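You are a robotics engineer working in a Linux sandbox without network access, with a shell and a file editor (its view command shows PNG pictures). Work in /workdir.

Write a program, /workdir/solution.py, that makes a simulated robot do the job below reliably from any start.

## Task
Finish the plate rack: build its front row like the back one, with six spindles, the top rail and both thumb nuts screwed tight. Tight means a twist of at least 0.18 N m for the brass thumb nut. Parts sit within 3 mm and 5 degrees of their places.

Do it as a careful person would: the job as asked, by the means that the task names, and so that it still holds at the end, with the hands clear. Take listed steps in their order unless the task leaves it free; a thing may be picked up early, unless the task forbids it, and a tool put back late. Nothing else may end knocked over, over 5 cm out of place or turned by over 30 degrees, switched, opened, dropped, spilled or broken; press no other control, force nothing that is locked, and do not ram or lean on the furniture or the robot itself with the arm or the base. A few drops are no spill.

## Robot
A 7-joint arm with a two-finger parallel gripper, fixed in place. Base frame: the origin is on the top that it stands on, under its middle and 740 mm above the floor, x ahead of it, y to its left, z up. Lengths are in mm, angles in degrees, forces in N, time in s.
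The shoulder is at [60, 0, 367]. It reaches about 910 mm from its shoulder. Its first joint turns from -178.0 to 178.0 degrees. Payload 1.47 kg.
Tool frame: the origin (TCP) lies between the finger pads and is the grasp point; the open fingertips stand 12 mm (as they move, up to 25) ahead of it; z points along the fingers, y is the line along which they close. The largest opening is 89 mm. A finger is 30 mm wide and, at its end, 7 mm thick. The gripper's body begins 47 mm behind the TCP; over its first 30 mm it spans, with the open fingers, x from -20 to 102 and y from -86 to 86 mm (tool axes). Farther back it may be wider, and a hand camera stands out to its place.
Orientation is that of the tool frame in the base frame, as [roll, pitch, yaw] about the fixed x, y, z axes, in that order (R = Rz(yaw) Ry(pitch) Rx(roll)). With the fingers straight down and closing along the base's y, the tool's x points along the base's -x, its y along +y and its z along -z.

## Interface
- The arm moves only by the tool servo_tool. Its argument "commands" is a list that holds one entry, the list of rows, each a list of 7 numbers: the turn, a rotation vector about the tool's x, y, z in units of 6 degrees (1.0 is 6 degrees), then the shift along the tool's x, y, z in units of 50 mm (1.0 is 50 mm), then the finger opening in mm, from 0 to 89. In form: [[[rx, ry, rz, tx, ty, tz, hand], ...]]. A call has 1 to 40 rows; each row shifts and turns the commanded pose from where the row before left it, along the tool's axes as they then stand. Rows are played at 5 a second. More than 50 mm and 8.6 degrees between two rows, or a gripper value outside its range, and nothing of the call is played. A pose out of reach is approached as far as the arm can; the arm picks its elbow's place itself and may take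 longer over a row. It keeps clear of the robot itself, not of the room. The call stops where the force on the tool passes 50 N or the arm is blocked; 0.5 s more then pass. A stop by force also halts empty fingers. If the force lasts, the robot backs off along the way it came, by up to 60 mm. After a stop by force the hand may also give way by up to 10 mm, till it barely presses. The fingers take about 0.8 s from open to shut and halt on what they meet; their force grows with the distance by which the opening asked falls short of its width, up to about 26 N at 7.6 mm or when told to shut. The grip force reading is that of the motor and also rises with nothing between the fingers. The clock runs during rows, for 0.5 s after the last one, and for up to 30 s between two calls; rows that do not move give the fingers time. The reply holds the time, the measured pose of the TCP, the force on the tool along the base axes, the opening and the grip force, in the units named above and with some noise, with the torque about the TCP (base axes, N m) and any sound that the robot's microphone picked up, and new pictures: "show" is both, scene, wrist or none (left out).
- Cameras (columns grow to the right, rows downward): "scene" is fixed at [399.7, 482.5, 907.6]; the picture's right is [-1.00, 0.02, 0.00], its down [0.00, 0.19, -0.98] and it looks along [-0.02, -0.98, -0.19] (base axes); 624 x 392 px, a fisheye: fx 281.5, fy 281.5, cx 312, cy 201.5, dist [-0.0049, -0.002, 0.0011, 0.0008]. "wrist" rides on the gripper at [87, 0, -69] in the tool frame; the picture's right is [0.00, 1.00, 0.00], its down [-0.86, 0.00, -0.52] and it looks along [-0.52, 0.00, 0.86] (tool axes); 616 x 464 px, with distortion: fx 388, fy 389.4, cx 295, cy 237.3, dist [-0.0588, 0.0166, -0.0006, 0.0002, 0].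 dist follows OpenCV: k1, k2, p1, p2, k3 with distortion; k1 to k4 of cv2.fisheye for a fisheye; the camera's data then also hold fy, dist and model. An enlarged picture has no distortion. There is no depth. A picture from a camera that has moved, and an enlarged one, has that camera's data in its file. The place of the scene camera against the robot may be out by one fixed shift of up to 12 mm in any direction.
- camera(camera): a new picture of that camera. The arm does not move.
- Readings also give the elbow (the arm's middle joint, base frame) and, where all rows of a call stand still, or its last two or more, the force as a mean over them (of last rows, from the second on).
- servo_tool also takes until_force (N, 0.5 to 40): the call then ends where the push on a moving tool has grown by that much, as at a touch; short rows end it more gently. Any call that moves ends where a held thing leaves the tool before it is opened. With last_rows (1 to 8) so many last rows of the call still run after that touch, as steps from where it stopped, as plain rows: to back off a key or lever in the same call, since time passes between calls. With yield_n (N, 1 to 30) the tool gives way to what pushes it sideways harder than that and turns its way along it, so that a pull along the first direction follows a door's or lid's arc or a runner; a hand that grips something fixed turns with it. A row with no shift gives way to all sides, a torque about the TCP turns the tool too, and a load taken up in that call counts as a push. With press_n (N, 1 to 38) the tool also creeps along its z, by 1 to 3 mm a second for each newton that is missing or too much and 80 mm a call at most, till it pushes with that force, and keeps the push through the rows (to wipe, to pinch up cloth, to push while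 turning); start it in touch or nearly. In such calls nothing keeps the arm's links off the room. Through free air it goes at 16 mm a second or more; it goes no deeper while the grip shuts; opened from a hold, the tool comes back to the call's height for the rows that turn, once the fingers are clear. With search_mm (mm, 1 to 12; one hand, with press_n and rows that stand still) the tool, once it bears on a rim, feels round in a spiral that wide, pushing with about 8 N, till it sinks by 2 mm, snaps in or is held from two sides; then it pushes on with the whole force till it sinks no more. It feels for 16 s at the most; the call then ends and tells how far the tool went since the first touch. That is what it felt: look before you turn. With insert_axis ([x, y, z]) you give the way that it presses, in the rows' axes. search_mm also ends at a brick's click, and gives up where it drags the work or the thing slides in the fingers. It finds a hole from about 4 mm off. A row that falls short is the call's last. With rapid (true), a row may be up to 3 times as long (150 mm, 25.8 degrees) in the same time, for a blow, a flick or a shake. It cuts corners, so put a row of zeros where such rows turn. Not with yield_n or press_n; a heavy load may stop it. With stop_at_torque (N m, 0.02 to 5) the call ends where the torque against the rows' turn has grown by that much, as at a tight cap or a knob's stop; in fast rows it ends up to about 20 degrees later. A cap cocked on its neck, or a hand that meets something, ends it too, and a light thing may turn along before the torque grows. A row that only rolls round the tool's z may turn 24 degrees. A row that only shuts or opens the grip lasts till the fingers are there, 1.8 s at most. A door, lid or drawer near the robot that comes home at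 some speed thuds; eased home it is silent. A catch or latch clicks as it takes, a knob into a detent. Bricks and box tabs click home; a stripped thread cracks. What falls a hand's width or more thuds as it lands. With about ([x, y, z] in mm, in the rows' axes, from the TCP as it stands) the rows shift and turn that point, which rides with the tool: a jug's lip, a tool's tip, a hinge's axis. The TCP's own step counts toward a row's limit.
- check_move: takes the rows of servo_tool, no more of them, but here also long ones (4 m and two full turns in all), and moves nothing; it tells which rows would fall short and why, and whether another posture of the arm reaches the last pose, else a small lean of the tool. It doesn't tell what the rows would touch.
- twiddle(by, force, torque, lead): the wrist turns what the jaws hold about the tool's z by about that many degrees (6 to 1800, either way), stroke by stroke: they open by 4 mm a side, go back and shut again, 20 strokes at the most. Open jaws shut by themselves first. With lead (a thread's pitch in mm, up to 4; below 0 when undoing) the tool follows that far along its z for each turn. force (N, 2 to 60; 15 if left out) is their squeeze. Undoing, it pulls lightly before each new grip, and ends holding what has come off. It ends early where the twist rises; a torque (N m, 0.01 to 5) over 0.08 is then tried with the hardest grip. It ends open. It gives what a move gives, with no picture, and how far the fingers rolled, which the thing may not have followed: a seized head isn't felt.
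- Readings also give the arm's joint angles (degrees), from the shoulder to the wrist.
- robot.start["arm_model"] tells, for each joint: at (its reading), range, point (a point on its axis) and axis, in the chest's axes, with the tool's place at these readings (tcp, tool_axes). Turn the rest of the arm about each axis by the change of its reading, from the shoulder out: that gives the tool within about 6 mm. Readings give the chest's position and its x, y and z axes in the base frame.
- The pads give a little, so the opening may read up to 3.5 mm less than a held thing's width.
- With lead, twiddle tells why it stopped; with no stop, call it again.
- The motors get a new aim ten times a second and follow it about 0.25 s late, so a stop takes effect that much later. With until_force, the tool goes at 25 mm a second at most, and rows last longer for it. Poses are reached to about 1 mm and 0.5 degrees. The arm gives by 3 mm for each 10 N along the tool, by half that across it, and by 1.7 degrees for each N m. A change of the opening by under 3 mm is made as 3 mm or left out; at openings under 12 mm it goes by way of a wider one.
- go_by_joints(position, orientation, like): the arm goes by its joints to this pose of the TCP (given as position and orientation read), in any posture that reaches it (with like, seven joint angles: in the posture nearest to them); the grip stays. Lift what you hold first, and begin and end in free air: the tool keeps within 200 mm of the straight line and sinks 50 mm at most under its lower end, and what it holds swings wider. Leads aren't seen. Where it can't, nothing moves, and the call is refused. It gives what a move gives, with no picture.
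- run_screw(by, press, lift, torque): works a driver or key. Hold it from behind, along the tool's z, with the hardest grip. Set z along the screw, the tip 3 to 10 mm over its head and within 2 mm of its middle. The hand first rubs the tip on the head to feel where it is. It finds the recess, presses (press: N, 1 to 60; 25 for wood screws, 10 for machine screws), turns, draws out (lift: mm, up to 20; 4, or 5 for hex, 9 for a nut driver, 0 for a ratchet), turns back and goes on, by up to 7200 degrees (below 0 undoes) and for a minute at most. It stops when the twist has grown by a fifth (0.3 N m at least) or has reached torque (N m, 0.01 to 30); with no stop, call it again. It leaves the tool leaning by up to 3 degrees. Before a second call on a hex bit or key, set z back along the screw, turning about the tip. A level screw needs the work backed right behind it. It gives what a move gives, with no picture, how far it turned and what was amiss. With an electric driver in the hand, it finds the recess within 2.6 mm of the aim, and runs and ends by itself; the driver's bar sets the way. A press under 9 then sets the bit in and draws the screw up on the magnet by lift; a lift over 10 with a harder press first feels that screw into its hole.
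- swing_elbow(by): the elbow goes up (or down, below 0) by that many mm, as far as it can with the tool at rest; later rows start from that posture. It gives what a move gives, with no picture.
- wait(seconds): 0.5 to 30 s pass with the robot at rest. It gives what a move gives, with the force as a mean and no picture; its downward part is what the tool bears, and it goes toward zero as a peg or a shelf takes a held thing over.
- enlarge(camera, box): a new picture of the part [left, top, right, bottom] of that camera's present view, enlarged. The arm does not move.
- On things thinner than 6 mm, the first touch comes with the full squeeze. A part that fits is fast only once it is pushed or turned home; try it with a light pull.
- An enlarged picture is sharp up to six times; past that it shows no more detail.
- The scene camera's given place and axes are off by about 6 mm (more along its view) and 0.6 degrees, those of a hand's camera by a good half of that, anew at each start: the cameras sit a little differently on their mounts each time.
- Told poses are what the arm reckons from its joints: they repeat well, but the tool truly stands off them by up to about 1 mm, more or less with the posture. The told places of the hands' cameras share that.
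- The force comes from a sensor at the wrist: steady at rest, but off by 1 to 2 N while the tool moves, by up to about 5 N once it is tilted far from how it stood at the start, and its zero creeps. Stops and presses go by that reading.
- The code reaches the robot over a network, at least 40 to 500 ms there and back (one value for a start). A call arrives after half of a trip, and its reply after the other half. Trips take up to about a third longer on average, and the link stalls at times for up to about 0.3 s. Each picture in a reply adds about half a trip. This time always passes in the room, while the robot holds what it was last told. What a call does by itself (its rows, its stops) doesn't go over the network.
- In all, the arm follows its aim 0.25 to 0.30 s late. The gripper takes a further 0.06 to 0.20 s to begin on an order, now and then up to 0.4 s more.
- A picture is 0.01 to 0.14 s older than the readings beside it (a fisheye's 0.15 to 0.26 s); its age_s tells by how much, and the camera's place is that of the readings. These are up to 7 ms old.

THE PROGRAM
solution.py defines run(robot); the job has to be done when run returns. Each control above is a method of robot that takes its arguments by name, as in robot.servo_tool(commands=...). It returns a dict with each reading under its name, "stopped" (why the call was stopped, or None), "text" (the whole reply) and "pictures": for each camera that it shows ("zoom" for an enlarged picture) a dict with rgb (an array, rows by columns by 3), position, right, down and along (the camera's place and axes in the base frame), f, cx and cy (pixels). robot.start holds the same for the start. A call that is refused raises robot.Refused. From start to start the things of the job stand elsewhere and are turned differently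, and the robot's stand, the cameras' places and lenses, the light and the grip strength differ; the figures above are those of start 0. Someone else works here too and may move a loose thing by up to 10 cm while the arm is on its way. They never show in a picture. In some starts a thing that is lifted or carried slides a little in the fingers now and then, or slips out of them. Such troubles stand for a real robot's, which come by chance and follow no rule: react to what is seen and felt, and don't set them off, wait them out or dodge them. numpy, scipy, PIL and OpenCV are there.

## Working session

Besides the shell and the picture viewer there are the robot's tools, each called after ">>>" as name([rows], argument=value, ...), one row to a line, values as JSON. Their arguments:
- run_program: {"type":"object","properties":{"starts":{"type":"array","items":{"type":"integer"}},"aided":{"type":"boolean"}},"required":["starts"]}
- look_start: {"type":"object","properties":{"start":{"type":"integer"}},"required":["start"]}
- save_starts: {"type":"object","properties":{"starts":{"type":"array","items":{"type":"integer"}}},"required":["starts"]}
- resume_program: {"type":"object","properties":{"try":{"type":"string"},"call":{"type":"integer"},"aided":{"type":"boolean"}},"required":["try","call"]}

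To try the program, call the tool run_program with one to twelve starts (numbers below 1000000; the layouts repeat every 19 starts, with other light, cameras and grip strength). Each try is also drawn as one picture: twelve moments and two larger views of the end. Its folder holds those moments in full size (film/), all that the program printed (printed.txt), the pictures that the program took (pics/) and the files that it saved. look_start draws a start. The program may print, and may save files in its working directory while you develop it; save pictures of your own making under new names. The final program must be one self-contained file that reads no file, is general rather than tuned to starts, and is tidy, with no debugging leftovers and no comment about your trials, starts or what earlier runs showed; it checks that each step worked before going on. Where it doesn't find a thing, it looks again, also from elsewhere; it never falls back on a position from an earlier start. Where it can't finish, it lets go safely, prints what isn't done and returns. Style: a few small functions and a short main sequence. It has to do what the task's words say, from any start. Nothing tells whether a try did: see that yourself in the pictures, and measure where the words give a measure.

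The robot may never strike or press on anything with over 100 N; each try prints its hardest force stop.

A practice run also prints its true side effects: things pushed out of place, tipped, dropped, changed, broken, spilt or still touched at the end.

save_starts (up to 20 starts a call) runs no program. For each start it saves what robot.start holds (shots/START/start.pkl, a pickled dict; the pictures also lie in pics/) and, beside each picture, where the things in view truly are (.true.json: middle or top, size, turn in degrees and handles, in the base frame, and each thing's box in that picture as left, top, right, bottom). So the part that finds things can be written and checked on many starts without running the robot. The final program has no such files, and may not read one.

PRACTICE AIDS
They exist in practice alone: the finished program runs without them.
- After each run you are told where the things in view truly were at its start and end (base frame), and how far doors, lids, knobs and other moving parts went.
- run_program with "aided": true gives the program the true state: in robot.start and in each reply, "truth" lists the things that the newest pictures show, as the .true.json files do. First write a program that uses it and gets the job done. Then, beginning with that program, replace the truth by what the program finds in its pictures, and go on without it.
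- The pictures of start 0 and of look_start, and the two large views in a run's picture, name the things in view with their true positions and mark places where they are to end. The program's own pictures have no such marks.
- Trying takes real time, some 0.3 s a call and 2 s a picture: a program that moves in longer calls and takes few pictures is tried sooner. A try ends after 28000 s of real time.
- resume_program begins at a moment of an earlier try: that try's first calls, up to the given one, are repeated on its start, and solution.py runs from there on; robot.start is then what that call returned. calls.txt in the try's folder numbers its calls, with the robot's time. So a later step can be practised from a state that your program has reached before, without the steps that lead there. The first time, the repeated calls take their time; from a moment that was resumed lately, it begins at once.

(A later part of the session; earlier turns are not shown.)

```bash
cd /workdir && sed -n 620,1200p solution.py
```

```text
def top_support(view, spindle, moves):
    return np.max([end_support(view, spindle @ moves @ inverse(spindle) @ T, SPINDLE_LENGTH)
                   for T in swung(spindle, (0, -10, 10, -20, 20))], 0)


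def follow_top(view, spindle):
    """The spindle, slid along itself to where the picture shows its top."""
    moves = slides(range(-6, 7, 2), -np.arange(-4, 46, 0.4), [0])
    rows = view.project(in_world(spindle @ moves, UP[None] * SPINDLE_LENGTH))[:, 0, 1]
    top, aside = apply(spindle, UP * SPINDLE_LENGTH), abs(moves[:, 0, 3])
    unmoved = abs(rows - view.project(top)[1]) < 1.5 * view.scale(top)
    best = np.argmax(top_support(view, spindle, moves) * (1 - aside / 30) * np.where(unmoved, 1.3, 1))
    return spindle if unmoved[best] else spindle @ moves[np.argmin(abs(rows - rows[best]) + 99 * aside)]


def follow_tip(views, spindle):
    """The spindle, swung to where the last picture shows its sides and its tip, and how well that fits."""
    view, sideways, angles = views[-1], np.arange(-15, 15.1, 0.2), np.arange(-35, 35, 0.15)
    eye, poses = apply(inverse(spindle), view.eye), swung(spindle, sideways, (1, 0, 0))
    support = edge_support(view, poses, flanks(eye, 6, 50, 140, 12), 0.8) * np.where(abs(sideways) < 0.5, 1.3, 1)
    poses = swung(poses[np.argmax(support)], angles)
    before, beyond = (edge_support(view, poses, flanks(eye, 6, *span, 6), 0.8) for span in ((3, 30), (-30, -6)))
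    support = end_support(view, poses, 0) * (before - beyond / 2)
    fits = [(*fit_outline(views, Spindle.outline, poses[k], IN_HAND, 1.2), support[k] - abs(angles[k]) / 250)
            for k, in peaks(support, 15, 0)[:4]]
    return max(fits, key=lambda fit: fit[1] + fit[2], default=(spindle, 0.0))[:2]


# ---------------------------------------------------------------- finding parts that have fallen

def strips(view):
    """Pairs of straight edges side by side: the plane midway between, and where a spindle would show so."""
    grey = cv2.normalize(view.light, None, 0, 255, cv2.NORM_MINMAX, cv2.CV_8U)
    ends = cv2.createLineSegmentDetector().detect(grey)[0]
    ends = np.reshape([] if ends is None else ends, (-1, 2, 2))
    ends = ends[(np.linalg.norm(ends[:, 1] - ends[:, 0], axis=1) > 22) & view.contains(ends).any(1)]
    rays = unit(view.rays(ends)).reshape(-1, 2, 3)
    normals, lengths = unit(np.cross(rays[:, 0], rays[:, 1])), np.linalg.norm(rays[:, 0] - rays[:, 1], axis=1)
    short, long = np.nonzero(lengths[:, None] < lengths)
    middles = unit(rays.sum(1))
    widths, level = dot(middles[short], normals[long]), dot(normals[short], normals[long])
    good = ((abs(abs(widths[:, 0]) - 0.04) < 0.02) & (abs(level[:, 0]) > 0.99)
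            & (np.linalg.norm(middles[short] - middles[long], axis=1) < lengths[long] / 2 + 0.03))
    places = view.eye + 12 / abs(widths + 1e-9) * (middles[short] - widths / 2 * normals[long])
    return unit(normals[long] + level * normals[short])[good], places[good]


def rods(views):
    """A point and the direction of each rod that is as thick as a spindle in two views."""
    found = []
    for (a, (normals, places)), (b, (others, there)) in combinations([(v, strips(v)) for v in views], 2):
        stretch = dot(others, b.eye - a.eye) / (others @ (places - a.eye).T)
        points, ways = a.eye + stretch[..., None] * (places - a.eye), np.cross(others[:, None], normals)
        good = ((abs(stretch - 1) < 0.2) & (np.linalg.norm(ways, axis=-1) > 0.15)
                & (np.linalg.norm(np.cross(points - there[:, None], unit(ways)), axis=-1) < 80)
                & (np.linalg.norm(points - there[:, None], axis=-1) < 150))
        found += zip(points[good], unit(ways[good]))
    return found


def spot_spindles(views, boxes):
    """The middles of what may be spindles, lying in any way outside the known boxes, and their scores."""
    guesses, window = [], np.r_[-np.ones(9), np.ones(86), -np.ones(9)] / 86
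    for point, way in rods(views):
        if is_inside(point, 3, boxes):
            continue
        poses = along(point, way * np.sign(way[2] + 1e-9)) @ slides([0], range(-190, 191, 2), [0])
        edges = [flanks(apply(inverse(poses[0]), view.eye), 6, 0, 1, 1) for view in views]
        sides = [np.min([edge_support(view, poses, (points[[k]], ways[[k]]), 1.2) for k in (0, 1)], 0)
                 for view, (points, ways) in zip(views, edges)]
        score = np.convolve(np.sort(sides, 0)[-3:].mean(0), window, "valid")
        guesses.append((poses[np.argmax(score) + 9], score.max()))
    found = []
    for guess, score in sorted(guesses, key=lambda guess: -guess[1])[:20]:
        spindle, share = fit_outline(views, Spindle.outline, guess, (3, 3, 5, 2, 2, 0.01), 2.5)
        found += [(middle_of(Spindle, spindle), share * score)] if share * score > 0.15 else []
    return found


def spot_fallen(views, frame, kind, boxes):
    """The middles of what may be parts of a kind round a frame on the mat, likeliest first."""
    if kind is Spindle:
        found = spot_spindles(views, boxes)
    else:
        found = [(raised(T, kind.size[2]), contrast) for z in (-5, 2, 9, 17, 25, 33, 186, 196)
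                 for T, contrast in spots(views, raised(frame, z - kind.size[2]), kind)]
    return [T for T, _ in sorted(found, key=lambda spot: -spot[1])]


def middle_of(kind, part):
    return part @ pose(UP * kind.size[2] / 2)


def fit_fallen(views, kind, middle, boxes):
    """The pose in which a part fits the views best near a guess at its middle, and how well it does."""
    def settle(middle, turns):
        part, freedom = middle @ pose(-UP * kind.size[2] / 2), (4, 4, 4, turns, turns, 3 * (kind is Rail) + 0.01)
        for reach in (4.0, 1.5):
            part, share = fit_outline(views, kind.outline, part, freedom, reach)
        shown = np.mean([view.contains(view.project(apply(part, kind.outline(UP * 400)[0]))) for view in views])
        return part, share * shown ** 0.3

    for view in views:
        view.cover(boxes, middle[2, 3] + 15)
    for _ in range(2):
        part, score = max((settle(middle @ T, 12 if kind is Nut else 3) for T in kind.tumbles), key=lambda fit: fit[1])
        middle = middle_of(kind, part)
    flat = upright(middle[:3, 3], heading(middle[:3, 0])) @ pose(turn=(180 * (middle[2, 2] < 0), 0, 0))
    level = settle(flat, 0.01)
    return level if level[1] > score - 0.05 and abs(part[2, 2]) > 0.98 else (part, score)


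# ---------------------------------------------------------------- the arm

def yaw_of(tool):
    return heading(tool[:3, 1]) + 90


def twist_of(tool, near=0.0):
    """Roughly the angle of the arm's last joint at a pose."""
    return near + wrapped(bearing(tool[:3, 3]) - yaw_of(tool) - near)


def route(a, b, step, twist=0.0):
    """Poses from a to b that swing round the robot and keep its reach and its last joint within range."""
    start, end = (np.array([radius(T[:3, 3]), bearing(T[:3, 3]), T[2, 3], 0.0]) for T in (a, b))
    end[3] = end[1] - start[1] - twist_of(b) + twist_of(a, twist)
    tilt = turn_of(inverse(upright((0, 0, 0), end[3]) @ a) @ b)
    length = np.linalg.norm((end - start) * (1, np.radians(max(start[0], end[0])), 1, 0))
    count = int(max(length / step, (abs(end[3]) + np.linalg.norm(tilt)) / 8)) + 1
    level = pose(-a[:3, 3]) @ a
    poses = [upright(polar(*place[:3]), place[3]) @ level @ pose(turn=tilt * share)
             for share in np.arange(count + 1) / count for place in [start + share * (end - start)]]
    spans = stretch(np.array(poses))[0]
    limit = max(spans[0], spans[-1], FULL_SPAN) + 4
    return [within_reach(T) if span > limit else T for T, span in zip(poses[1:], spans[1:])]


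def camera_pose(picture):
    T = pose(picture["position"])
    T[:3, :3] = Rotation.from_matrix(np.column_stack([picture[k] for k in ("right", "down", "along")])).as_matrix()
    return T


class Arm:
    """The robot's controls in terms of poses; aim is the pose that its motors are told to hold.

    Of a part in the fingers, load is the kind, held the pose in the tool's frame and origin where
    it came from; pattern is what a spindle's top last looked like, and slid whether it has moved."""

    def __init__(self, robot):
        self.robot, self.reading = robot, robot.start
        self.aim, self.opening = self.tool, 89.0
        self.mount = inverse(self.tool) @ camera_pose(robot.start["pictures"]["wrist"])
        self.correction = np.eye(4)
        self.load = self.held = self.origin = self.pattern = self.slid = None

    @property
    def tool(self):
        T = pose(self.reading["position"])
        T[:3, :3] = Rotation.from_euler("xyz", self.reading["orientation"], degrees=True).as_matrix()
        return T

    @property
    def part(self):
        return self.tool @ self.held

    def bringing(self, part):
        """The tool pose that brings the held part to a pose."""
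        return part @ inverse(self.held)

    def rows(self, poses):
        steps = [inverse(a) @ b for a, b in zip([self.aim, *poses], poses)]
        return [[float(x) for x in (*turn_of(s) / 6, *s[:3, 3] / 50, self.opening)] for s in steps]

    def path(self, goals, step):
        poses = route(self.aim, goals[0], step, self.reading["joint angles"][6])
        return poses + [T for a, b in zip(goals, goals[1:]) for T in route(a, b, step)]

    def can_reach(self, goals):
        poses = self.path(goals, 8)
        sparse = poses[:-12][::-(len(poses) // 28 + 1)][::-1] + poses[-12:]
        return "would fall short" not in self.robot.check_move(commands=[self.rows(sparse)])

    def play(self, poses, **options):
        """Runs through the poses; returns why the robot stopped early, or None."""
        for first in range(0, len(poses), 40):
            batch = poses[first:first + 40]
            self.reading = self.robot.servo_tool(commands=[self.rows(batch)], **options)
            stopped = self.reading["stopped"] or next((k for k in self.reading if "out of reach" in k), None)
            self.aim = self.tool if stopped else batch[-1]
            if "left the tool" in (stopped or "") or (self.opening == 0 and self.reading["opening"] < 5):
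                self.load = None
                raise Trouble("the fingers are empty")
            if stopped:
                return stopped
        return None

    def move(self, *goals, step=40):
        """A move through free air, which ends at rest."""
        stopped = self.play(self.path(goals, step) + [goals[-1]] * 2)
        if stopped:
            raise Trouble(f"the arm was stopped: {stopped}")
        error = inverse(self.aim) @ self.tool
        if np.linalg.norm(error[:3, 3]) > 1.8 or np.linalg.norm(turn_of(error)) > 0.8:
            self.aim = self.tool

    def place(self, goal, point=(0, 0, 0)):
        """A short move that is corrected until a point of the tool stands right over its goal."""
        self.move(goal, step=15)
        for _ in range(4):
            error = apply(goal, point) - apply(self.tool, point)
            if np.hypot(*error[:2]) < 0.4:
                break
            self.move(pose(error) @ self.aim)

    def lift(self, z):
        """Takes the held part straight to a height."""
        self.move(raised(self.aim, z - (self.aim @ self.held)[2, 3]), step=12)

    def feel_down(self, depth, force, step):
        """Goes straight down until it meets something; tells whether it did."""
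        return bool(self.play(self.path([raised(self.aim, -depth)], step), until_force=force))

    def grip(self, opening):
        self.opening = opening
        self.play([self.aim] * 2)

    def release(self):
        self.load = None
        self.grip(min(self.reading["opening"] + 14, 89))

    def screw(self, angle, torque):
        """Turns what lies between the fingers; tells whether it reached the torque, and how far they rolled."""
        self.reading = self.robot.twiddle(by=angle, lead=THREAD_PITCH, torque=torque)
        self.aim, self.opening = self.tool, self.reading["opening"]
        return "rose to the torque" in (self.reading["stopped"] or ""), float(self.reading["fingers rolled"])

    def level_elbow(self):
        if abs(self.reading["joint angles"][2]) > 20:
            self.reading = self.robot.swing_elbow(by=300)

    def view(self, picture, opening=np.inf):
        told = camera_pose(picture)
        told[:3, 3] = (self.tool @ self.mount)[:3, 3]
        return View(picture, told, self.correction, opening)

    def look(self):
        return self.view(self.robot.camera(camera="wrist")["pictures"]["wrist"], self.reading["opening"])

    def zoom(self, point, size):
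        """An enlarged picture, size mm wide, of a point that is in view."""
        lens = View(self.robot.start["pictures"]["wrist"], self.tool @ self.mount, self.correction)
        half = np.array([0.5, 0.375]) * np.clip(size * lens.scale(point), 104, 500)
        middle = np.clip(lens.project(point), half, lens.light.shape[::-1] - half)
        box = [int(x) for x in (*middle - half, *middle + half)]
        return self.view(self.robot.enlarge(camera="wrist", box=box)["pictures"]["zoom"])


# ---------------------------------------------------------------- what is in the way

def box(frame, size):
    """The middle and the half size of a box that stands on a frame."""
    return frame @ pose(UP * size[2] / 2), np.array(size) / 2


class Kit:
    """What is known of the kit. Fitted parts are in the rack's frame, all else in the base frame.

    loose parts are ready to be taken, fallen ones are not, and suspect is where one may have gone.
    blocked are the grasps that the hand did not get down to."""

    def __init__(self, rack):
        self.rack, self.board, self.suspect = rack, rack, rack
        self.holders, self.loose, self.fallen, self.blocked = [], [], [], []
        self.retries, self.wound = 0, 0.0
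        self.fitted = [(Spindle, pose((x, BACK, HOLE_FLOOR))) for x in ROW]
        self.fitted += [(Rail, pose((0, BACK, RAIL_TOP - RAIL_HEIGHT)))]
        self.fitted += [(Nut, pose((x, BACK, RAIL_TOP))) for x in (-POST, POST)]

    def parts(self, kind):
        return [T for k, T in self.loose if k is kind]

    def known(self, kind):
        return self.parts(kind) + [self.rack @ T for k, T in self.fitted if k is kind]

    def lacks(self, kind):
        return len(self.known(kind)) < 2 * kind.count

    def forget(self, part):
        self.loose = [(kind, T) for kind, T in self.loose if T is not part]

    def boxes(self):
        rack = [((0, 0, 0), (340, 170, BASE_TOP))]
        rack += [((x, y, 0), size) for x in (-POST, POST) for y in (FRONT, BACK)
                 for size in ((22, 22, RAIL_TOP - RAIL_HEIGHT), (6, 6, STUD_TIP))]
        board = [((0, 0, TABLE - 99), (3000, 3000, 99)), ((0, -35, TABLE), (600, 320, -TABLE))]
        board += [((x, -35, 0), (8, 320, 12)) for x in (-297, 297)]
        board += [((x, -155, 0), (10, 48, RAIL_REST)) for x in (-84, 84)]
        return ([box(self.rack @ pose(place), size) for place, size in rack]
                + [box(self.board @ pose(place), size) for place, size in board]
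                + [box(self.rack @ T, kind.size) for kind, T in self.fitted]
                + [box(T, kind.size) for kind, T in self.loose + self.fallen + [(Holder, T) for T in self.holders]])


def hand_balls(opening):
    """The hand as balls: x, y, z, radius, and the room that each should have."""
    profile = ((12.5, 3.5, 21.7, 3.5), (12.5, 3.5, 14, 3.5), (7, 11, 10.5, 3), (9.5, 6.5, 2, 6.5),
               (9.5, 6.5, -10, 6.5), (9, 9, -22, 7), (6, 17, -35, 10))
    fingers = [(share * x, side * (opening / 2 + y), z, r, 3)
               for x, y, z, r in profile for side in (-1, 1) for share in (-1, -0.3, 0.3, 1)]
    body = ([(0, side * (opening / 2 + y), z, 14) for side in (-1, 1) for y in (12, 37) for z in (-50, -68, -85)]
            + [(0, y, z, 32) for y in (-22, 22) for z in (-77, -100, -130)]
            + [(x, 0, z, 21) for x in (50, 87) for z in (-78, -92)]
            + [(-42, 0, z, 18) for z in (-95, -120)] + [(0, 0, z, 48) for z in (-170, -210, -247)])
    return np.array(fingers + [(*ball, 20) for ball in body])


def crowding(centres, radii, room, boxes):
    """A cost for each set of balls: 0 with room to spare, 10 where one touches a box."""
    worst = 0.0
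    for middle, half in boxes:
        outside = np.maximum(abs((centres - middle[:3, 3]) @ middle[:3, :3]) - half, 0)
        gaps = np.sqrt(dot(outside, outside))[..., 0] - radii
        worst = np.maximum(worst, np.max(1 - gaps / room, -1))
    return 10 * worst ** 4


def is_inside(point, margin, boxes):
    return bool(crowding(point[None], 0, margin, boxes) > 0)


# ---------------------------------------------------------------- choosing poses

def posture(tools):
    """The wrist, the elbow and the last three joint angles at tool poses, with the elbow up."""
    fingers = tools[..., :3, 2]
    hub = tools[..., :3, 3] - HAND_LENGTH * fingers
    forearm = ahead = unit((tools[..., :3, 3] - SHOULDER) * (1, 1, 0))
    for _ in range(4):
        wrist = hub - WRIST_OFFSET * unit(forearm - fingers * dot(forearm, fingers))
        reach = wrist - SHOULDER
        out, span = unit(reach * (1, 1, 0)) * np.sign(dot(reach, ahead)), np.sqrt(dot(reach, reach))
        corner = np.arccos(np.clip((FOREARM ** 2 + span ** 2 - UPPER_ARM ** 2) / (2 * FOREARM * span), -1, 1))
        slope = np.arctan2(reach[..., 2:], dot(reach, out)) - corner
        direct, forearm = (out * np.cos(a) + UP * np.sin(a) for a in (slope, slope - np.radians(FOREARM_KINK)))
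    hinge = unit(np.cross(forearm, fingers))
    angles = (angle_about(forearm, np.cross(UP, out), hinge), angle_about(hinge, forearm, fingers),
              angle_about(fingers, hinge, -tools[..., :3, 1]))
    return wrist, wrist - FOREARM * direct, angles


def stretch(tools):
    """The wrist's distance from the shoulder, and how much of that is towards the TCP."""
    reach = posture(tools)[0] - SHOULDER
    return np.linalg.norm(reach, axis=-1), dot(reach, unit((tools[..., :3, 3] - SHOULDER) * (1, 1, 0)))[..., 0]


def within_reach(tool):
    """The pose, shifted towards the robot or away from it as far as the arm's reach asks."""
    for _ in range(5):
        span, ahead = stretch(tool)
        shift = max(np.clip(span, 200, FULL_SPAN) - span, 40 - ahead)
        tool = pose(shift * unit((tool[:3, 3] - SHOULDER) * (1, 1, 0))) @ tool
    return tool


def strain(tools):
    """A cost that grows near the limits of the arm."""
    (span, ahead), (roll, bend, twist) = stretch(tools), posture(tools)[2]
    limits = [(span - 605) / 25, (230 - span) / 45, (50 - ahead) / 25, (35 - bend) / 18, (bend - 145) / 18,
              (abs(roll) - 110) / 30, (abs(twist) - 110) / 30]
    return np.sum(np.maximum(limits, 0) ** 4, 0) + 0.2 * (twist / 100) ** 2


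def awkwardness(tools, kit, opening):
    """The strain, and a cost for an arm that comes near the kit or low down beside the board."""
    wrist, elbow, _ = posture(tools)
    balls = np.vstack([hand_balls(opening), [(0, 0, 0, 50, 20)] * 8])
    centres = in_world(tools, balls[:, :3])
    centres[..., -8:, :] = np.linspace(wrist, elbow, 8, axis=-2)
    local = apply(inverse(kit.board), centres)
    beyond = np.linalg.norm(np.maximum(abs(local[..., :2] - (0, -35)) - (300, 160), 0), axis=-1) + balls[:, 3] / 2
    exposed = np.max(np.minimum(beyond, 200 - local[..., 2] + balls[:, 3]), -1)
    plinth = crowding(centres, balls[:, 3], 25, [box(pose(PLINTH[0]), PLINTH[1])]) / 2
    repeats = sum(np.max(abs(centres - apply(T, balls[:, :3]))[..., :-8, :], (-1, -2)) < 30 for T in kit.blocked)
    return (strain(tools) + crowding(centres, *balls[:, 3:].T, kit.boxes()) + plinth + 12 * repeats
            + (np.maximum(exposed, 0) / 90) ** 4)


def viewpoint(arm, target, away, twist=0.0, slant=0.0):
    """An easy tool pose from which the camera looks down at a point, about slant off the vertical."""
    options = []
    for extra in range(-32, 33, 8):
        tool = pointing_down((0, 0, 0), bearing(target) - twist, CAMERA_TILT + slant + extra)
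        camera = tool @ arm.mount
        wanted = pose(target - away * camera[:3, 2] - camera[:3, 3]) @ tool
        tool = within_reach(wanted)
        options.append((strain(tool) + (extra / 24) ** 2 + (distance(tool, wanted) / 60) ** 2, tool))
    return min(options, key=lambda option: option[0])[1]


def turned(T, turns):
    return np.array([T @ upright((0, 0, 0), turn) for turn in turns])


def grasps_on(kind, part):
    return turned(part, kind.symmetry)[:, None] @ kind.grips


def overhead(kit, tool):
    """A pose behind the tool, high enough to pass over the kit."""
    return within_reach(backed(tool, min(tool[2, 3] - kit.rack[2, 3] - CLEAR, 0) / tool[2, 2]))


def column(kit, tool, extra=0.0):
    """Poses above a tool pose, up to where the hand, and what hangs below it, clears the kit.

    They lead straight up or, if the hand would catch on that way, back along it."""
    top, balls = kit.rack[2, 3] + CLEAR + 60 * (1 + tool[2, 2]) + extra, hand_balls(33)
    for slant in (tool[:3, 2] * (1, 1, 0) / min(tool[2, 2], -0.7) * share for share in (0, 1)):
        way = [within_reach(pose(UP * height + slant * max(height - 25, 0)) @ tool)
               for height in np.linspace(0, max(top - tool[2, 3], 0), 9)[1:]]
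        if crowding(in_world(np.array(way), balls[:, :3]), *balls[:, 3:].T, kit.boxes()).max() < 9:
            break
    return way[1::2]


def hand_crowding(arm, kit, goals):
    """The crowding of the hand at each step of the way through these poses."""
    balls = hand_balls(arm.opening)
    return crowding(in_world(np.array(arm.path(goals, 10)), balls[:, :3]), *balls[:, 3:].T, kit.boxes())


def passable(arm, kit, goals, margin=0):
    """Whether the hand clears the kit on its way through these poses, and the robot's body by a margin."""
    inwards = unit((PLINTH[0] - goals[-1][:3, 3]) * (1, 1, 0))
    return (hand_crowding(arm, kit, goals).max() < 9
            and all(arm.can_reach([pose(shift * inwards) @ T for T in goals]) for shift in {0, margin}))


def way_up(arm, kit):
    """Poses that take the hand clear of the kit: straight up, or else back along itself."""
    ways = [column(kit, arm.aim)]
    if arm.aim[2, 2] < -0.5:
        ways += [[T, overhead(kit, T)] for T in (raised(arm.aim, height) for height in (60, 25, 0))]
    return min(ways, key=lambda way: max(hand_crowding(arm, kit, way).sum(), 5) + 20 * (not arm.can_reach(way)))


def choose_grasp(arm, kit, kind, part, goal):
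    """The reachable grasp with the most room and a clear sight of the part that suits its goal, or None."""
    arm.grip(kind.opening)
    grips, grasps = np.array(kind.grips), grasps_on(kind, part)
    hovers = raised(grasps, kind.hover)
    later = awkwardness(raised(turned(goal, kind.put_turns)[:, None] @ grips, 20), kit, kind.opening).min(0)
    sight = np.linspace((hovers @ arm.mount)[..., :3, 3], apply(part, UP * kind.size[2]), 16, axis=-2)
    skew = 3 * (1 + grips[:, 2, 2]) + 8 * abs(grips[:, 2, 1]) + (grips[:, 0, 3] / 40) ** 2
    tips = grips[:, 2, 3] + FINGERTIP * grips[:, 2, 2]
    shallow = (tips - tips.min()) / 12 * (kind is Rail)
    cost = (awkwardness(grasps, kit, kind.opening) + awkwardness(hovers, kit, kind.opening) + later + skew
            + crowding(sight[..., :-2, :], 0, 10, kit.boxes()) / 3 + shallow).ravel()
    best = np.argsort(cost)[:min(120, np.sum(cost < 25))]
    for _, k, margin in sorted((cost[k] - 1.5 * margin, k, margin) for k in best for margin in (4, 0)):
        grasp, hover = grasps.reshape(-1, 4, 4)[k], hovers.reshape(-1, 4, 4)[k]
        if passable(arm, kit, [overhead(kit, hover), hover, grasp], margin):
            return grasp
    return None


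def stand_off(kit, kind, goal):
    """Where a held part waits while it is measured: above its goal, or aside towards the rack's middle."""
    return goal @ pose(np.multiply(kind.stand_off, (1, np.sign(goal[:3, 1] @ kit.rack[:3, 1]), 1)))


def choose_put(arm, kit, goal):
    """The held part's goal, turned so that the hand has the most room there."""
    kind, goals = arm.load, turned(goal, arm.load.put_turns)
    tools = arm.bringing(np.array([[T, stand_off(kit, kind, T)] for T in goals]))
    swing = abs(posture(tools[:, 0])[2][2] - arm.reading["joint angles"][6])
    return goals[np.argmin(awkwardness(tools, kit, kind.size[1]).sum(1) + swing / 500)]


def spindle_route(arm, kit, end):
    """Tool poses that carry an upright spindle to a pose: round the posts if the way is free, else over them."""
    start, held = arm.aim, arm.held
    x0, x1 = ((inverse(kit.rack) @ T @ held)[0, 3] for T in (start, end))
    balls = np.array([(*apply(held, UP * z), 6, 8) for z in np.linspace(6, SPINDLE_LENGTH - 6, 14)])

    def passing(x, y):
        return pose((apply(kit.rack, (x, y, 0)) - (end @ held)[:3, 3]) * (1, 1, 0)) @ end

    for lane in (0, FRONT - 48):
        goals = [passing(np.clip(x0, -195, 195), lane), passing(x1, lane), end]
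        tools = np.array(arm.path(goals, 8))
        if max(crowding(in_world(tools, balls[:, :3]), 6, 8, kit.boxes()) + awkwardness(tools, kit, 12)) < 6:
            return goals
    rise = [kit.rack[2, 3] + RAIL_TOP + NUT_HEIGHT + 14 - (T @ held)[2, 3] for T in (start, end)]
    return [raised(start, rise[0]), within_reach(raised(end, rise[1])), raised(end, rise[1] / 2), end]


def pinches(kind, part):
    """Ways to pinch a fallen part: its frames, the tool's poses, and how slight each hold is."""
    middle, ways = middle_of(kind, part), []
    for end in (1, -1) if kind is Spindle else (1,):
        base = middle if kind is Rail else along(middle[:3, 3], end * middle[:3, 2])
        frames = turned(base @ pose(-UP * kind.size[2] / 2), kind.symmetry)
        frames = frames[abs(frames[:, 2, 1]) < 0.55]
        for frame, (waist, cost), lean, skew in product(frames, kind.waists, range(-60, 61, 15), kind.rolls):
            roll = elevation(frame[:3, 1]) + skew
            tool = pointing_down(apply(frame, waist), heading(frame[:3, 1]) - 90, lean, roll)
            ways += [(frame, tool @ pose((side, 0, depth - FINGERTIP)),
                      (6 / depth) ** 2 + (side / 14) ** 2 + (roll / 25) ** 2 + abs(skew) / 10 + cost)
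                     for side in (-10, 0, 10) for depth in (3, 4.5, 6, 8, 11, 15)]
    return [np.array(values) for values in zip(*ways)]


def nut_rests(kit, part):
    """Where a fallen nut may be set down: the place of its knurl, its tilt there, and a cost.

    It is righted by stages: onto its edge over the hole of a holder, then aslant or upright on the mat.
    One that lies in a tight place may first have to go onto a holder much as it lies."""
    tilt_now, tops = 90 - elevation(part[:3, 2]), [raised(T, HOLDER_TOP) for T in kit.holders]
    on_edge = [(raised(T, 12), tilt, (tilt - 90) / 8) for T in tops for tilt in (90, 100, 110)]
    if tilt_now > 115:
        stages = on_edge
        detours = [(raised(T, NUT_HEIGHT - KNURL + (180 - tilt) / 5), tilt, (180 - tilt) / 8 + room_at(kit, T, 45))
                   for T in tops for tilt in (180, 165)]
    else:
        mat = [kit.board @ pose((x, -150, 0)) for x in (-250, -200, -140, 140, 200, 250)]
        stages = [(raised(T, KNURL + min(tilt / 10, 2.5)), tilt, tilt / 7 + room_at(kit, T, 12))
                  for T in mat if all(distance(T, other) > 40 for other in kit.parts(Nut))
                  for tilt in (0, 15, 27, 50, 60) if tilt <= max(tilt_now - 20, 15)]
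        detours = on_edge
    if any(distance(raised(T, NUT_HEIGHT), part) < 20 for T in tops):
        return stages
    return stages + [(T, tilt, cost + 14) for T, tilt, cost in detours]


def room_at(kit, place, lean):
    """How awkward it is at best to pinch a nut at a place with the hand leaning that much."""
    tools = turned(raised(place, 20), Nut.symmetry)[:, None] @ [pinch(0, 2, side * lean) for side in (-1, 1)]
    return awkwardness(tools, kit, Nut.opening).min()


def resting_places(kit, kind, part):
    """Poses in which to set a fallen part down, and a cost for each.

    A spindle goes into a free holder and the rail on its supports."""
    if kind is Spindle:
        options = [(T, np.eye(4), 0.0) for T in kit.holders if all(distance(T, S) > 20 for S in kit.parts(Spindle))]
    elif kind is Rail:
        options = [(kit.board @ pose((0, -155, RAIL_REST + abs(tilt) / 4)), pose(turn=(tilt, 0, 0)), abs(tilt) / 8)
                   for tilt in (0, 15, -15)]
    else:
        options = [(T, pose(turn=(0, side * tilt, 0)) @ pose(-UP * KNURL), cost)
                   for T, tilt, cost in nut_rests(kit, part) for side in ((1, -1) if tilt % 180 else (1,))]
    return (np.concatenate([turned(T, kind.symmetry) @ tilted for T, tilted, _ in options]),
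            np.repeat([cost for *_, cost in options], len(kind.symmetry)))


def transfer(kit, kind, start, end):
    """Tool poses that take a held part up from one pose, turn it in free air and bring it down over another."""
    if kind is Rail:
        return [raised(start, 30), raised(end, 30)]
    return column(kit, start, 0.8 * kind.size[2]) + column(kit, end, 0.8 * kind.size[2])[::-1]


def comes_through(kit, kind, held, goals):
    """Whether a part that is held so, once off its supports, passes these tool poses without catching on the kit."""
    tools = np.array([T for a, b in zip(goals, goals[1:]) for T in route(a, b, 6)][3:])
    core = np.outer(np.linspace(-0.5, 0.5, 40), np.subtract(kind.size, min(kind.size)))
    return crowding(in_world(middle_of(kind, tools @ held), core), 4, 1, kit.boxes()).max() < 9


def choose_regrasp(arm, kit, kind, part):
    """For a fallen part: its frame, a grasp on it, and a more upright pose in which that grasp can leave it."""
    (frames, grasps, slight), (rests, rest_costs) = pinches(kind, part), resting_places(kit, kind, part)
    costs = slight + awkwardness(grasps, kit, arm.opening)
    limit = np.clip(costs.min() + 5, 14, 22)
    easy, options = np.flatnonzero(costs < limit), []
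    for k in easy:
```

```bash
cd /workdir && sed -n 1200,1694p solution.py
```

```text
    for k in easy:
        puts = rests @ inverse(between_pads(inverse(grasps[k]) @ frames[k], kind))
        able = np.flatnonzero((puts[:, 2, 2] < 0.05) & (strain(puts) < 10))
        stride = len(able) * len(easy) // 50000 + 1
        able = able[k % stride::stride]
        efforts = zip(costs[k] + awkwardness(puts[able], kit, arm.opening), able)
        options += sorted((effort + rest_costs[j], k, j) for effort, j in efforts if effort < limit + 5)[:3]
    for _, k, j in sorted(options)[:200]:
        rest = rests[j]
        put = rest @ inverse(between_pads(inverse(grasps[k]) @ frames[k], kind))
        way = [grasps[k], *transfer(kit, kind, grasps[k], put)]
        down = [*column(kit, grasps[k])[::-1], grasps[k]]
        if (comes_through(kit, kind, inverse(put) @ rest, way)
                and passable(arm, kit, [*down, *way[1:], put]) and passable(arm, kit, down, 2)):
            return frames[k], grasps[k], rest
    raise Trouble(f"the fallen {kind.name} is out of reach")


# ---------------------------------------------------------------- looking round

def look_from(arm, tool):
    arm.move(tool)
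    arm.level_elbow()
    return arm.look()


def survey(arm, centre, away=380):
    """Three views of the surroundings of a point."""
    around = upright(centre, bearing(centre))
    return [look_from(arm, viewpoint(arm, apply(around, (x, y, 0)), away)) for x, y in ((-70, 0), (40, -85), (40, 85))]


def scan_for_rack(arm):
    arm.move(within_reach(raised(arm.aim, max(0, 500 - arm.aim[2, 3]))))
    start = np.clip(bearing(arm.aim[:3, 3]), -40, 40)
    for angle in start + np.array([0, -45, 45, -90, 90, 120, -120, 20, -20]):
        target = polar(480, angle, 60)
        for _ in range(3):
            rack, score = spot_rack(look_from(arm, viewpoint(arm, target, 560)))
            if score >= 10:
                return rack
            if score < 5 or not 200 < radius(rack[:3, 3]) < 800:
                break
            target = np.append(rack[:2, 3], 60)
    raise Trouble("the rack was not found")


def locate_rack(arm):
    """Finds the rack, and calibrates the camera on it from five sides and from over both its ends.

    The marks are first told apart in each view by itself, and then by all views together."""
    for away in (340, 400, 290):
        rack = scan_for_rack(arm)
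        views = [look_from(arm, viewpoint(arm, apply(rack, (0, -15, 100)), away, *side))
                 for side in ((-100, 0), (-90, -20), (0, 0), (90, -20), (100, 0))]
        sightings = [sighting(view, seen) for view in views for seen, score in [spot_rack(view)] if score >= 5]
        if sum(len(marks) >= 6 for _, marks, _ in sightings) < 3:
            continue
        correction, rack, _ = calibrate(sightings, arm.correction, rack, 30)
        views += survey(arm, apply(rack, (-170, -20, 60))) + survey(arm, apply(rack, (170, -20, 60)))
        for view in views:
            view.pose = view.told @ correction
        sightings = [sighting(view, rack) for view in views]
        correction, rack, misfit = calibrate(sightings, arm.correction, rack, 30)
        if misfit < 0.6 and sum(len(marks) >= 6 for _, marks, _ in sightings) >= 4:
            arm.correction = correction
            return Kit(rack)
    raise Trouble("the rack was not seen clearly")


def recheck_rack(arm, kit):
    """Measures the rack's place again; if it has been shifted far, the rest of the kit is looked for anew."""
    arm.opening = 89
    for twist in (0, -60, 60):
        view = look_from(arm, viewpoint(arm, apply(kit.rack, (0, 20, RAIL_TOP)), 300, twist))
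        seen, score = spot_rack(view)
        for rack in [kit.rack] + ([seen] if score >= 5 else []):
            if rack[:3, 0] @ kit.rack[:3, 0] < 0:
                rack = rack @ upright((0, 2 * BACK, 0), 180)
            marks = sighting(view, raised(rack, kit.rack[2, 3] - rack[2, 3]))
            if len(marks[1]) >= 5:
                _, rack, misfit = calibrate([marks], arm.correction, kit.rack, 0.001)
                if misfit < 0.8:
                    shift, kit.rack = distance(rack, kit.rack), rack
                    if shift > 10:
                        take_stock(arm, kit)
                    return
    raise Trouble("the rack was not found again")


def is_empty(views, mouth, size):
    """Whether any of the views shows a dark hole of radius size at a point."""
    return any(find_disc(view, mouth, size, -1, 3) is not None for view in views)


def take_stock(arm, kit):
    """Finds the holders, the spindles in them, the rail and the nuts."""
    holders, loose, all_views = [], [], []
    for side in (-1, 1):
        middle = kit.rack @ pose((side * 220, -40, 0))
        views = survey(arm, apply(middle, UP * 60))
        found = [T for T in find_level(views, middle, Holder)
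                 if np.all(abs((inverse(middle) @ T)[:2, 3]) < (65, 150))][:3]
        holders += found
        loose += [(Spindle, T.copy()) for T in found if not is_empty(views, apply(T, UP * HOLDER_TOP), 7)]
        loose += [(Nut, T) for T in find_level(views, middle, Nut)[:1]]
        all_views += views
    loose += [(Rail, T) for T in find_level(all_views, kit.rack @ pose((0, -100, RAIL_REST)), Rail)[:1]]
    if len(holders) < 6:
        raise Trouble("the spindles' holders were not found")
    left, right = np.reshape([T[:3, 3] for T in holders], (2, 3, 3)).mean(1)
    kit.board = upright((*(left + right)[:2] / 2, kit.rack[2, 3]), heading(right - left)) @ pose((0, 5, 0))
    kit.holders, kit.loose = holders, loose


# ---------------------------------------------------------------- taking and placing

SHIFTS, FINE_SHIFTS = ([pose(p) for p in grid(*[np.arange(-9, 9.1, step)] * 2).reshape(-1, 3)] for step in (1.5, 0.3))
PROBES = [(0, 0), (0, 0), (1.2, 0), (-1.2, 0), (0, 0), (0, 1), (0, -1), (2.4, 0), (-2.4, 0), (0, 0), (4, 0), (-4, 0)]


def rise(arm, kit):
    arm.move(*way_up(arm, kit))


def between_pads(held, kind):
    """The pose that a part takes as the pads centre it and square it up."""
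    pinched = np.array([0, 0, kind.size[2] - 9])
    squared = pose(apply(held, pinched) * (1, 0, 1), np.degrees(np.cross(held[:3, 1], (0, np.sign(held[1, 1]), 0))))
    return squared @ pose(-held[:3, 3]) @ held @ pose(-pinched)


def close_on(arm, kit, kind, part, grasp, extra=0.0):
    """Comes straight down to a grasp, or up to extra beyond it until the fingertips touch, and grips."""
    arm.place(raised(grasp, min(kind.hover - 15, arm.aim[2, 3] - grasp[2, 3])))
    if arm.feel_down(arm.tool[2, 3] - grasp[2, 3] + extra, 5 if extra else 8, 2 if extra else 5):
        if arm.tool[2, 3] > grasp[2, 3] + 3:
            kit.blocked.append(grasp)
            raise Trouble(f"the hand did not get down to the {kind.name}")
        arm.move(raised(arm.aim, 0.5))
    arm.grip(0)
    if abs(arm.reading["opening"] - kind.size[1]) > 3.5:
        raise Trouble(f"the fingers missed the {kind.name}")
    arm.load, arm.origin, arm.slid = kind, part, False
    arm.held = between_pads(inverse(arm.tool) @ part, kind)


def hover_over(arm, kit, kind, part, goal):
    """Brings the open hand over a part; returns the grasp that it then stands over."""
    grasp = choose_grasp(arm, kit, kind, part, goal)
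    if grasp is None:
        raise Trouble(f"the {kind.name} is out of reach")
    arm.move(overhead(kit, raised(grasp, kind.hover)))
    arm.level_elbow()
    arm.move(raised(grasp, kind.hover))
    return grasp


def take(arm, kit, kind, part, goal):
    """Measures a loose part from close by and grips it."""
    kit.forget(part)
    kit.suspect = part
    grasp = hover_over(arm, kit, kind, part, goal)
    part = part @ upright((0, 0, 0), angle_about(part[:3, 2], part[:3, 1], -grasp[:3, 1]))
    seen, support = refit([arm.look()], kind.outline, part, part @ SHIFTS, (2, 2, 0.02, 0.2, 0.05, 1))
    if support < 0.4:
        raise Trouble(f"the {kind.name} is not where it was")
    close_on(arm, kit, kind, seen, seen @ inverse(part) @ grasp)


def see_gap(arm):
    return arm.zoom(apply(arm.tool, (3, 0, 0)), 75)


def see_length(arm):
    return arm.zoom(apply(arm.tool, UP * 115), 180)


def watch_spindle(arm):
    """A view of the finger gap; the held spindle is measured anew if it seems to have slid."""
    gap, before = see_gap(arm), arm.part
    changed = np.corrcoef(top_pattern(gap, before), arm.pattern)[0, 1] < 0.55
    slid = follow_top(gap, before) if changed else before
    if slid is not before:
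        views = [gap, see_length(arm)]
        fits = [fit_outline(views, Spindle.outline, T, IN_HAND, 1.2) for T in (before, slid)]
        fits += [follow_tip(views, slid)]
        best = np.argmax([share + bonus for (_, share), bonus in zip(fits, (0.07, 0.05, 0))])
        if best:
            arm.held, arm.slid = inverse(arm.tool) @ fits[best][0], True
    arm.pattern = top_pattern(gap, arm.part)
    return gap


def feel_spindle(arm, kit):
    """Touches the base with the held spindle to learn how far it stands out, and looks for both its ends."""
    surface = kit.rack[2, 3] + BASE_TOP
    if arm.feel_down(arm.tool[2, 3] - surface - SPINDLE_LENGTH + 26, 4, 1.3):
        arm.held = inverse(arm.tool) @ raised(arm.part, surface - arm.part[2, 3])
    arm.lift(surface + 14)
    views, moves = [see_gap(arm), see_length(arm)], slides(np.arange(-16, 16, 0.4), [0], [0])
    guess = arm.part @ moves[np.argmax(top_support(views[0], arm.part, moves))]
    fits = [fit_outline(views, Spindle.outline, arm.part, IN_HAND, 1.2)]
    fits += [follow_tip(views, T) for T in (guess, arm.part)]
    seen = max(fits, key=lambda fit: fit[1])[0]
    arm.held, arm.pattern, arm.slid = inverse(arm.tool) @ seen, top_pattern(views[0], seen), False


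def measure_spindle(arm, kit, doubtful):
    """Measures the held spindle; by touch as well if it has slid, is in doubt or is not seen clearly."""
    gap = watch_spindle(arm)
    views = [gap, arm.zoom(arm.part[:3, 3], 70)]
    seen, share = fit_outline(views, Spindle.outline, arm.part, IN_HAND, 2.0)
    if doubtful or arm.slid or share < 0.5 or end_support(views[1], seen[None], 0) < 0.12:
        return feel_spindle(arm, kit)
    arm.held, arm.pattern = inverse(arm.tool) @ seen, top_pattern(gap, seen)


def measure_held(arm, kit, doubtful):
    """Measures the part in the fingers. Its height there is taken as about known unless it has slid."""
    kind, guess = arm.load, arm.part
    if kind is Spindle:
        return measure_spindle(arm, kit, doubtful)
    views = [arm.zoom(apply(guess, UP * 10), 75) if kind is Nut else arm.look()]
    seen, share = refit(views, kind.outline, guess, arm.tool @ kind.slides @ arm.held, IN_HAND)
    if distance(seen, guess) < 3:
        freedom = np.multiply(IN_HAND, (1, 1, 0.5 if kind is Nut else 0.02, 1, 1, 1))
        seen, share = fit_outline(views, kind.outline, guess, freedom)
    if share > 0.45:
        arm.held = inverse(arm.tool) @ seen


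def measure_socket(arm, goal):
    """The goal, moved to where the camera shows its hole or stud."""
    if arm.load is Rail:
        return goal
    view, shape, places = arm.zoom(apply(goal, UP * arm.load.sink), 50), arm.load.socket, goal @ FINE_SHIFTS
    support = edge_support(view, places, shape(apply(inverse(goal), view.eye)), 0.3)
    seen, share = fit_outline([view], shape, places[np.argmax(support)], (3, 3, 0.01, 0.01, 0.01, 0.01), 1.0)
    return seen if share > 0.5 else goal


def lower_into(arm, goal, sink, slack=3.5):
    """Lowers the held part straight onto its goal; tells whether it went all the way."""
    arm.place(arm.bringing(raised(goal, sink + 4)), arm.held[:3, 3])
    short = sink + 4
    for force in arm.load.pushes:
        met = arm.feel_down(short + 1 + force, force, 1.3)
        short = arm.part[2, 3] - goal[2, 3]
        if not slack - 0.5 < short < sink - force / 3:
            break
    return met and -3.5 < short < slack


def confirm(arm, kind, goal):
    """Backs off from a part that it has let go, and checks that it sits in its place."""
    arm.move(*[within_reach(raised(arm.aim, share * kind.hover)) for share in (0.5, 1)])
    top = UP * kind.size[2]
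    view = arm.look() if kind is Rail else arm.zoom(apply(goal, top), 60)
    seen, share = refit([view], kind.outline, goal, goal @ SHIFTS, (2, 2, 0.3, 0.2, 0.2, 1))
    if share < 0.35 or np.linalg.norm(apply(seen, top) - apply(goal, top)) > 3.5:
        raise Trouble(f"the {kind.name} does not sit in its place")
    return seen


def seat(arm, kit, goal):
    """Brings the held part into its place from a pose nearby, feeling round it if it meets a rim."""
    kind = arm.load
    for attempt, probe in enumerate(PROBES):
        before = arm.held
        measure_held(arm, kit, attempt % 3 == 1)
        if distance(before, arm.held) < 5:
            socket = measure_socket(arm, goal)
            if lower_into(arm, socket @ pose((*probe, 0)), kind.sink, kind.slack):
                arm.release()
                return confirm(arm, kind, socket)
        waiting = stand_off(kit, kind, goal)
        arm.lift(waiting[2, 3])
        arm.move(arm.bringing(waiting), step=12)
    raise Trouble(f"the {kind.name} does not go into its place")


def carry_spindle(arm, kit, place):
    """Carries a spindle to its hole, watching it on the way; returns its goal there."""
    arm.pattern = top_pattern(see_gap(arm), arm.part)
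    for _ in range(8):
        goal = choose_put(arm, kit, place)
        waiting = stand_off(kit, Spindle, goal)
        arm.lift(waiting[2, 3])
        way, held = arm.path(spindle_route(arm, kit, arm.bringing(waiting)), 12), arm.held
        while way:
            watch_spindle(arm)
            if distance(held, arm.held) > 5:
                break
            count = 1 + sum(distance(T @ held, arm.aim @ held) < 35 for T in way[:12])
            arm.move(*way[:count], step=15)
            way = way[count:]
        else:
            return goal
    raise Trouble("the spindle keeps sliding")


# ---------------------------------------------------------------- getting a lost part back

def ring(arm, kit, point, size=None):
    """Views of a point from up to four sides: whole pictures, or enlarged ones that are size mm wide."""
    arm.opening, views = 89, []
    for side in ((0, 15), (-90, -25), (0, -25), (90, -25)):
        tool = overhead(kit, viewpoint(arm, point, 340 if size else 400, *side))
        if arm.can_reach([tool]):
            arm.move(tool)
            arm.level_elbow()
            views.append(arm.zoom(point, size) if size else arm.look())
    return views


def search(arm, kit, kind):
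    """Looks for a part that is not accounted for: where it was last, all over the kit, and wider on each retry."""
    passed, fits = [middle_of(kind, T) for T in kit.known(kind)], [(None, 0.0)]
    places = grid((-220, 220, 0), (-50, -230, 110)).reshape(-1, 3) * (1 + 0.15 * max(kit.retries - 1, 0))
    for place in [kit.suspect] + [kit.board @ pose(place) for place in places]:
        frame = upright((*place[:2, 3], kit.rack[2, 3]), 0)
        views = ring(arm, kit, apply(frame, UP * 40))
        guesses = spot_fallen(views, frame, kind, kit.boxes()) if len(views) > 1 else []
        for _ in range(2):
            guesses = [T for T in guesses if all(distance(T, other) > 20 for other in passed)]
            views = ring(arm, kit, guesses[0][:3, 3], max(kind.size) + 70) if guesses else []
            if len(views) > 1:
                part, score = fit_fallen(views, kind, guesses[0], kit.boxes())
                passed.append(guesses[0])
                fits += [(part, score)] * (not is_inside(middle_of(kind, part)[:3, 3], 2, kit.boxes()))
                if fits[-1][1] > 0.43:
                    return part
    part, score = max(fits, key=lambda fit: fit[1])
    if score < 0.33:
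        raise Trouble(f"the {kind.name} was not found")
    return part


def set_down(arm, kit, rest):
    """Carries the held part over the kit to a resting place, feels it in and lets go."""
    kind, kit.suspect = arm.load, rest
    arm.move(*transfer(kit, kind, arm.aim, arm.bringing(rest)), step=20)
    seated = any(lower_into(arm, rest @ pose((*probe, 0)), HOLDER_TOP) for probe in PROBES[1:])
    arm.release()
    rise(arm, kit)
    if seated and elevation(rest[:3, 2]) > 89:
        kit.loose.append((kind, rest))


def set_right(arm, kit, kind, part):
    """Picks a fallen part up and sets it down more upright."""
    arm.grip(kind.size[1] + {Rail: 4, Nut: 8, Spindle: 11}[kind])
    frame, grasp, rest = choose_regrasp(arm, kit, kind, part)
    arm.move(*column(kit, grasp)[::-1], raised(grasp, 25))
    close_on(arm, kit, kind, frame, grasp, 1.5)
    set_down(arm, kit, rest)


def recover(arm, kit, kind, goal):
    """Finds a missing part and, if need be, regrasps it until it can be taken to its goal."""
    for _ in range(7):
        kit.fallen = [entry for entry in kit.fallen if entry[0] is not kind]
        part = kit.suspect = search(arm, kit, kind)
        stands = elevation(part[:3, 2]) > (55 if kind is Rail else 82)
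        if stands and choose_grasp(arm, kit, kind, part, goal) is not None:
            return part
        try:
            set_right(arm, kit, kind, part)
        except Trouble:
            kit.fallen.append((kind, part))
            raise
        if not kit.lacks(kind):
            return kit.parts(kind)[-1]
    raise Trouble(f"the {kind.name} does not stay upright")


def let_go(arm, kit):
    """Frees the hand after a trouble: what it holds goes back to where it came from."""
    if arm.opening == 0:
        kit.suspect = arm.tool
    try:
        if arm.load:
            set_down(arm, kit, arm.origin)
    except Trouble as trouble:
        print(f"While putting a part back, {trouble}.")
    if arm.opening == 0:
        arm.release()
    rise(arm, kit)


# ---------------------------------------------------------------- the job

def next_part(arm, kit, kind, goal, near):
    """The part to take next: a missing one if there is any, else the loose one nearest to a pose."""
    if kit.lacks(kind) and (kit.retries < 2 or not kit.parts(kind)):
        return recover(arm, kit, kind, goal)
    return min(kit.parts(kind), key=lambda T: distance(T, near))


def fit_spindle(arm, kit, x):
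    """Sets a spindle into a hole, unless an earlier attempt has left one standing in it."""
    place = pose((x, FRONT, HOLE_FLOOR))
    goal, mouth = kit.rack @ place, apply(kit.rack, (x, FRONT, BASE_TOP - 0.5))
    views = ring(arm, kit, apply(goal, UP * 90), 240) if kit.retries else []
    filled = views and not is_empty(views, mouth, 6)
    if not filled or find_standing(views, goal) is None:
        near = kit.rack @ pose((np.sign(x) * 500, -10, 0))
        part = recover(arm, kit, Spindle, goal) if filled else next_part(arm, kit, Spindle, goal, near)
        take(arm, kit, Spindle, part, goal)
        seat(arm, kit, carry_spindle(arm, kit, goal))
    kit.fitted.append((Spindle, place))


def right_spindles(arm, kit):
    """Checks that the new spindles stand upright enough for the rail, and rights one that does not."""
    recheck_rack(arm, kit)
    views = ring(arm, kit, apply(kit.rack, (0, FRONT, 100)))
    for goal in (kit.rack @ pose((x, FRONT, HOLE_FLOOR)) for x in ROW):
        spindle = find_standing(views, goal)
        if spindle is not None and elevation(spindle[:3, 2]) < 89.1:
            grasp = hover_over(arm, kit, Spindle, goal, goal)
            close_on(arm, kit, Spindle, spindle, spindle @ inverse(goal) @ grasp)
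            arm.move(grasp)
            arm.release()
            raise Trouble("a spindle leaned in its hole")


def put_on_top(arm, kit, kind, place):
    """Takes the rail or a nut up and over the rack and seats it."""
    recheck_rack(arm, kit)
    goal = kit.rack @ place
    take(arm, kit, kind, next_part(arm, kit, kind, goal, goal), goal)
    goal = choose_put(arm, kit, goal)
    arm.lift(arm.part[2, 3] + kind.hover)
    arm.move(overhead(kit, arm.aim), arm.bringing(stand_off(kit, kind, goal)), step=25)
    seen = seat(arm, kit, goal)
    kit.fitted.append((kind, pose(apply(inverse(kit.rack), seen[:3, 3]))))


def screw_down(arm, kit):
    """Screws the nut that was put on last down until it is tight, and then gives it a firm last twist."""
    nut, travel = kit.rack @ kit.fitted[-1][1], STUD_TIP - NUT_LEAD_IN - RAIL_TOP
    tools = turned(pointing_down(apply(nut, UP * (FINGERTIP + 4)), 0), Nut.symmetry)
    tool = tools[np.argmin(awkwardness(raised(tools, 4), kit, Nut.opening) + (posture(tools)[2][2] / 60) ** 2)]
    arm.opening = Nut.opening
    arm.move(raised(tool, 34))
    for _ in range(6):
        arm.place(raised(tool, -min(kit.wound, travel)))
        tight, rolled = arm.screw(1800, TIGHT_TORQUE)
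        kit.wound += rolled / 360 * THREAD_PITCH
        if tight:
            break
    else:
        raise Trouble("the thumb nut does not get tight")
    if kit.wound < 0.8 * travel:
        raise Trouble("the thumb nut jams before it is down")
    arm.place(raised(tool, -travel))
    arm.screw(240, FINAL_TORQUE)
    kit.wound = 0.0


def persist(arm, kit, step, *details):
    """Does a step; after a trouble it frees the hand, finds the rack again and tries anew."""
    for kit.retries in range(ATTEMPTS):
        try:
            if kit.retries:
                let_go(arm, kit)
                recheck_rack(arm, kit)
            return step(arm, kit, *details)
        except (Trouble, ValueError, arm.robot.Refused) as trouble:
            print(f"Trouble: {trouble}.")
    let_go(arm, kit)
    raise Trouble(f"{ATTEMPTS} attempts failed")


def run(robot):
    steps = [("finding the parts", take_stock)]
    steps += [(f"spindle {k + 1}", fit_spindle, ROW[k]) for k in (2, 1, 0, 3, 4, 5)]
    steps += [("checking the spindles", right_spindles)]
    steps += [("the top rail", put_on_top, Rail, pose((0, FRONT, RAIL_TOP - RAIL_HEIGHT)))]
    for side, x in (("first", -POST), ("second", POST)):
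        steps += [(f"putting on the {side} nut", put_on_top, Nut, pose((x, FRONT, STUD_TIP - NUT_LEAD_IN))),
                  (f"tightening the {side} nut", screw_down)]
    steps += [("the last look at the rack", recheck_rack)]
    arm = Arm(robot)
    try:
        kit = locate_rack(arm)
        while steps:
            persist(arm, kit, *steps[0][1:])
            persist(arm, kit, rise)
            steps.pop(0)
        print("The front row is built and both thumb nuts are tight.")
    except (Trouble, ValueError, robot.Refused) as trouble:
        print(f"Stopped, because {trouble}. Not done: {', '.join(step[0] for step in steps)}.")
```

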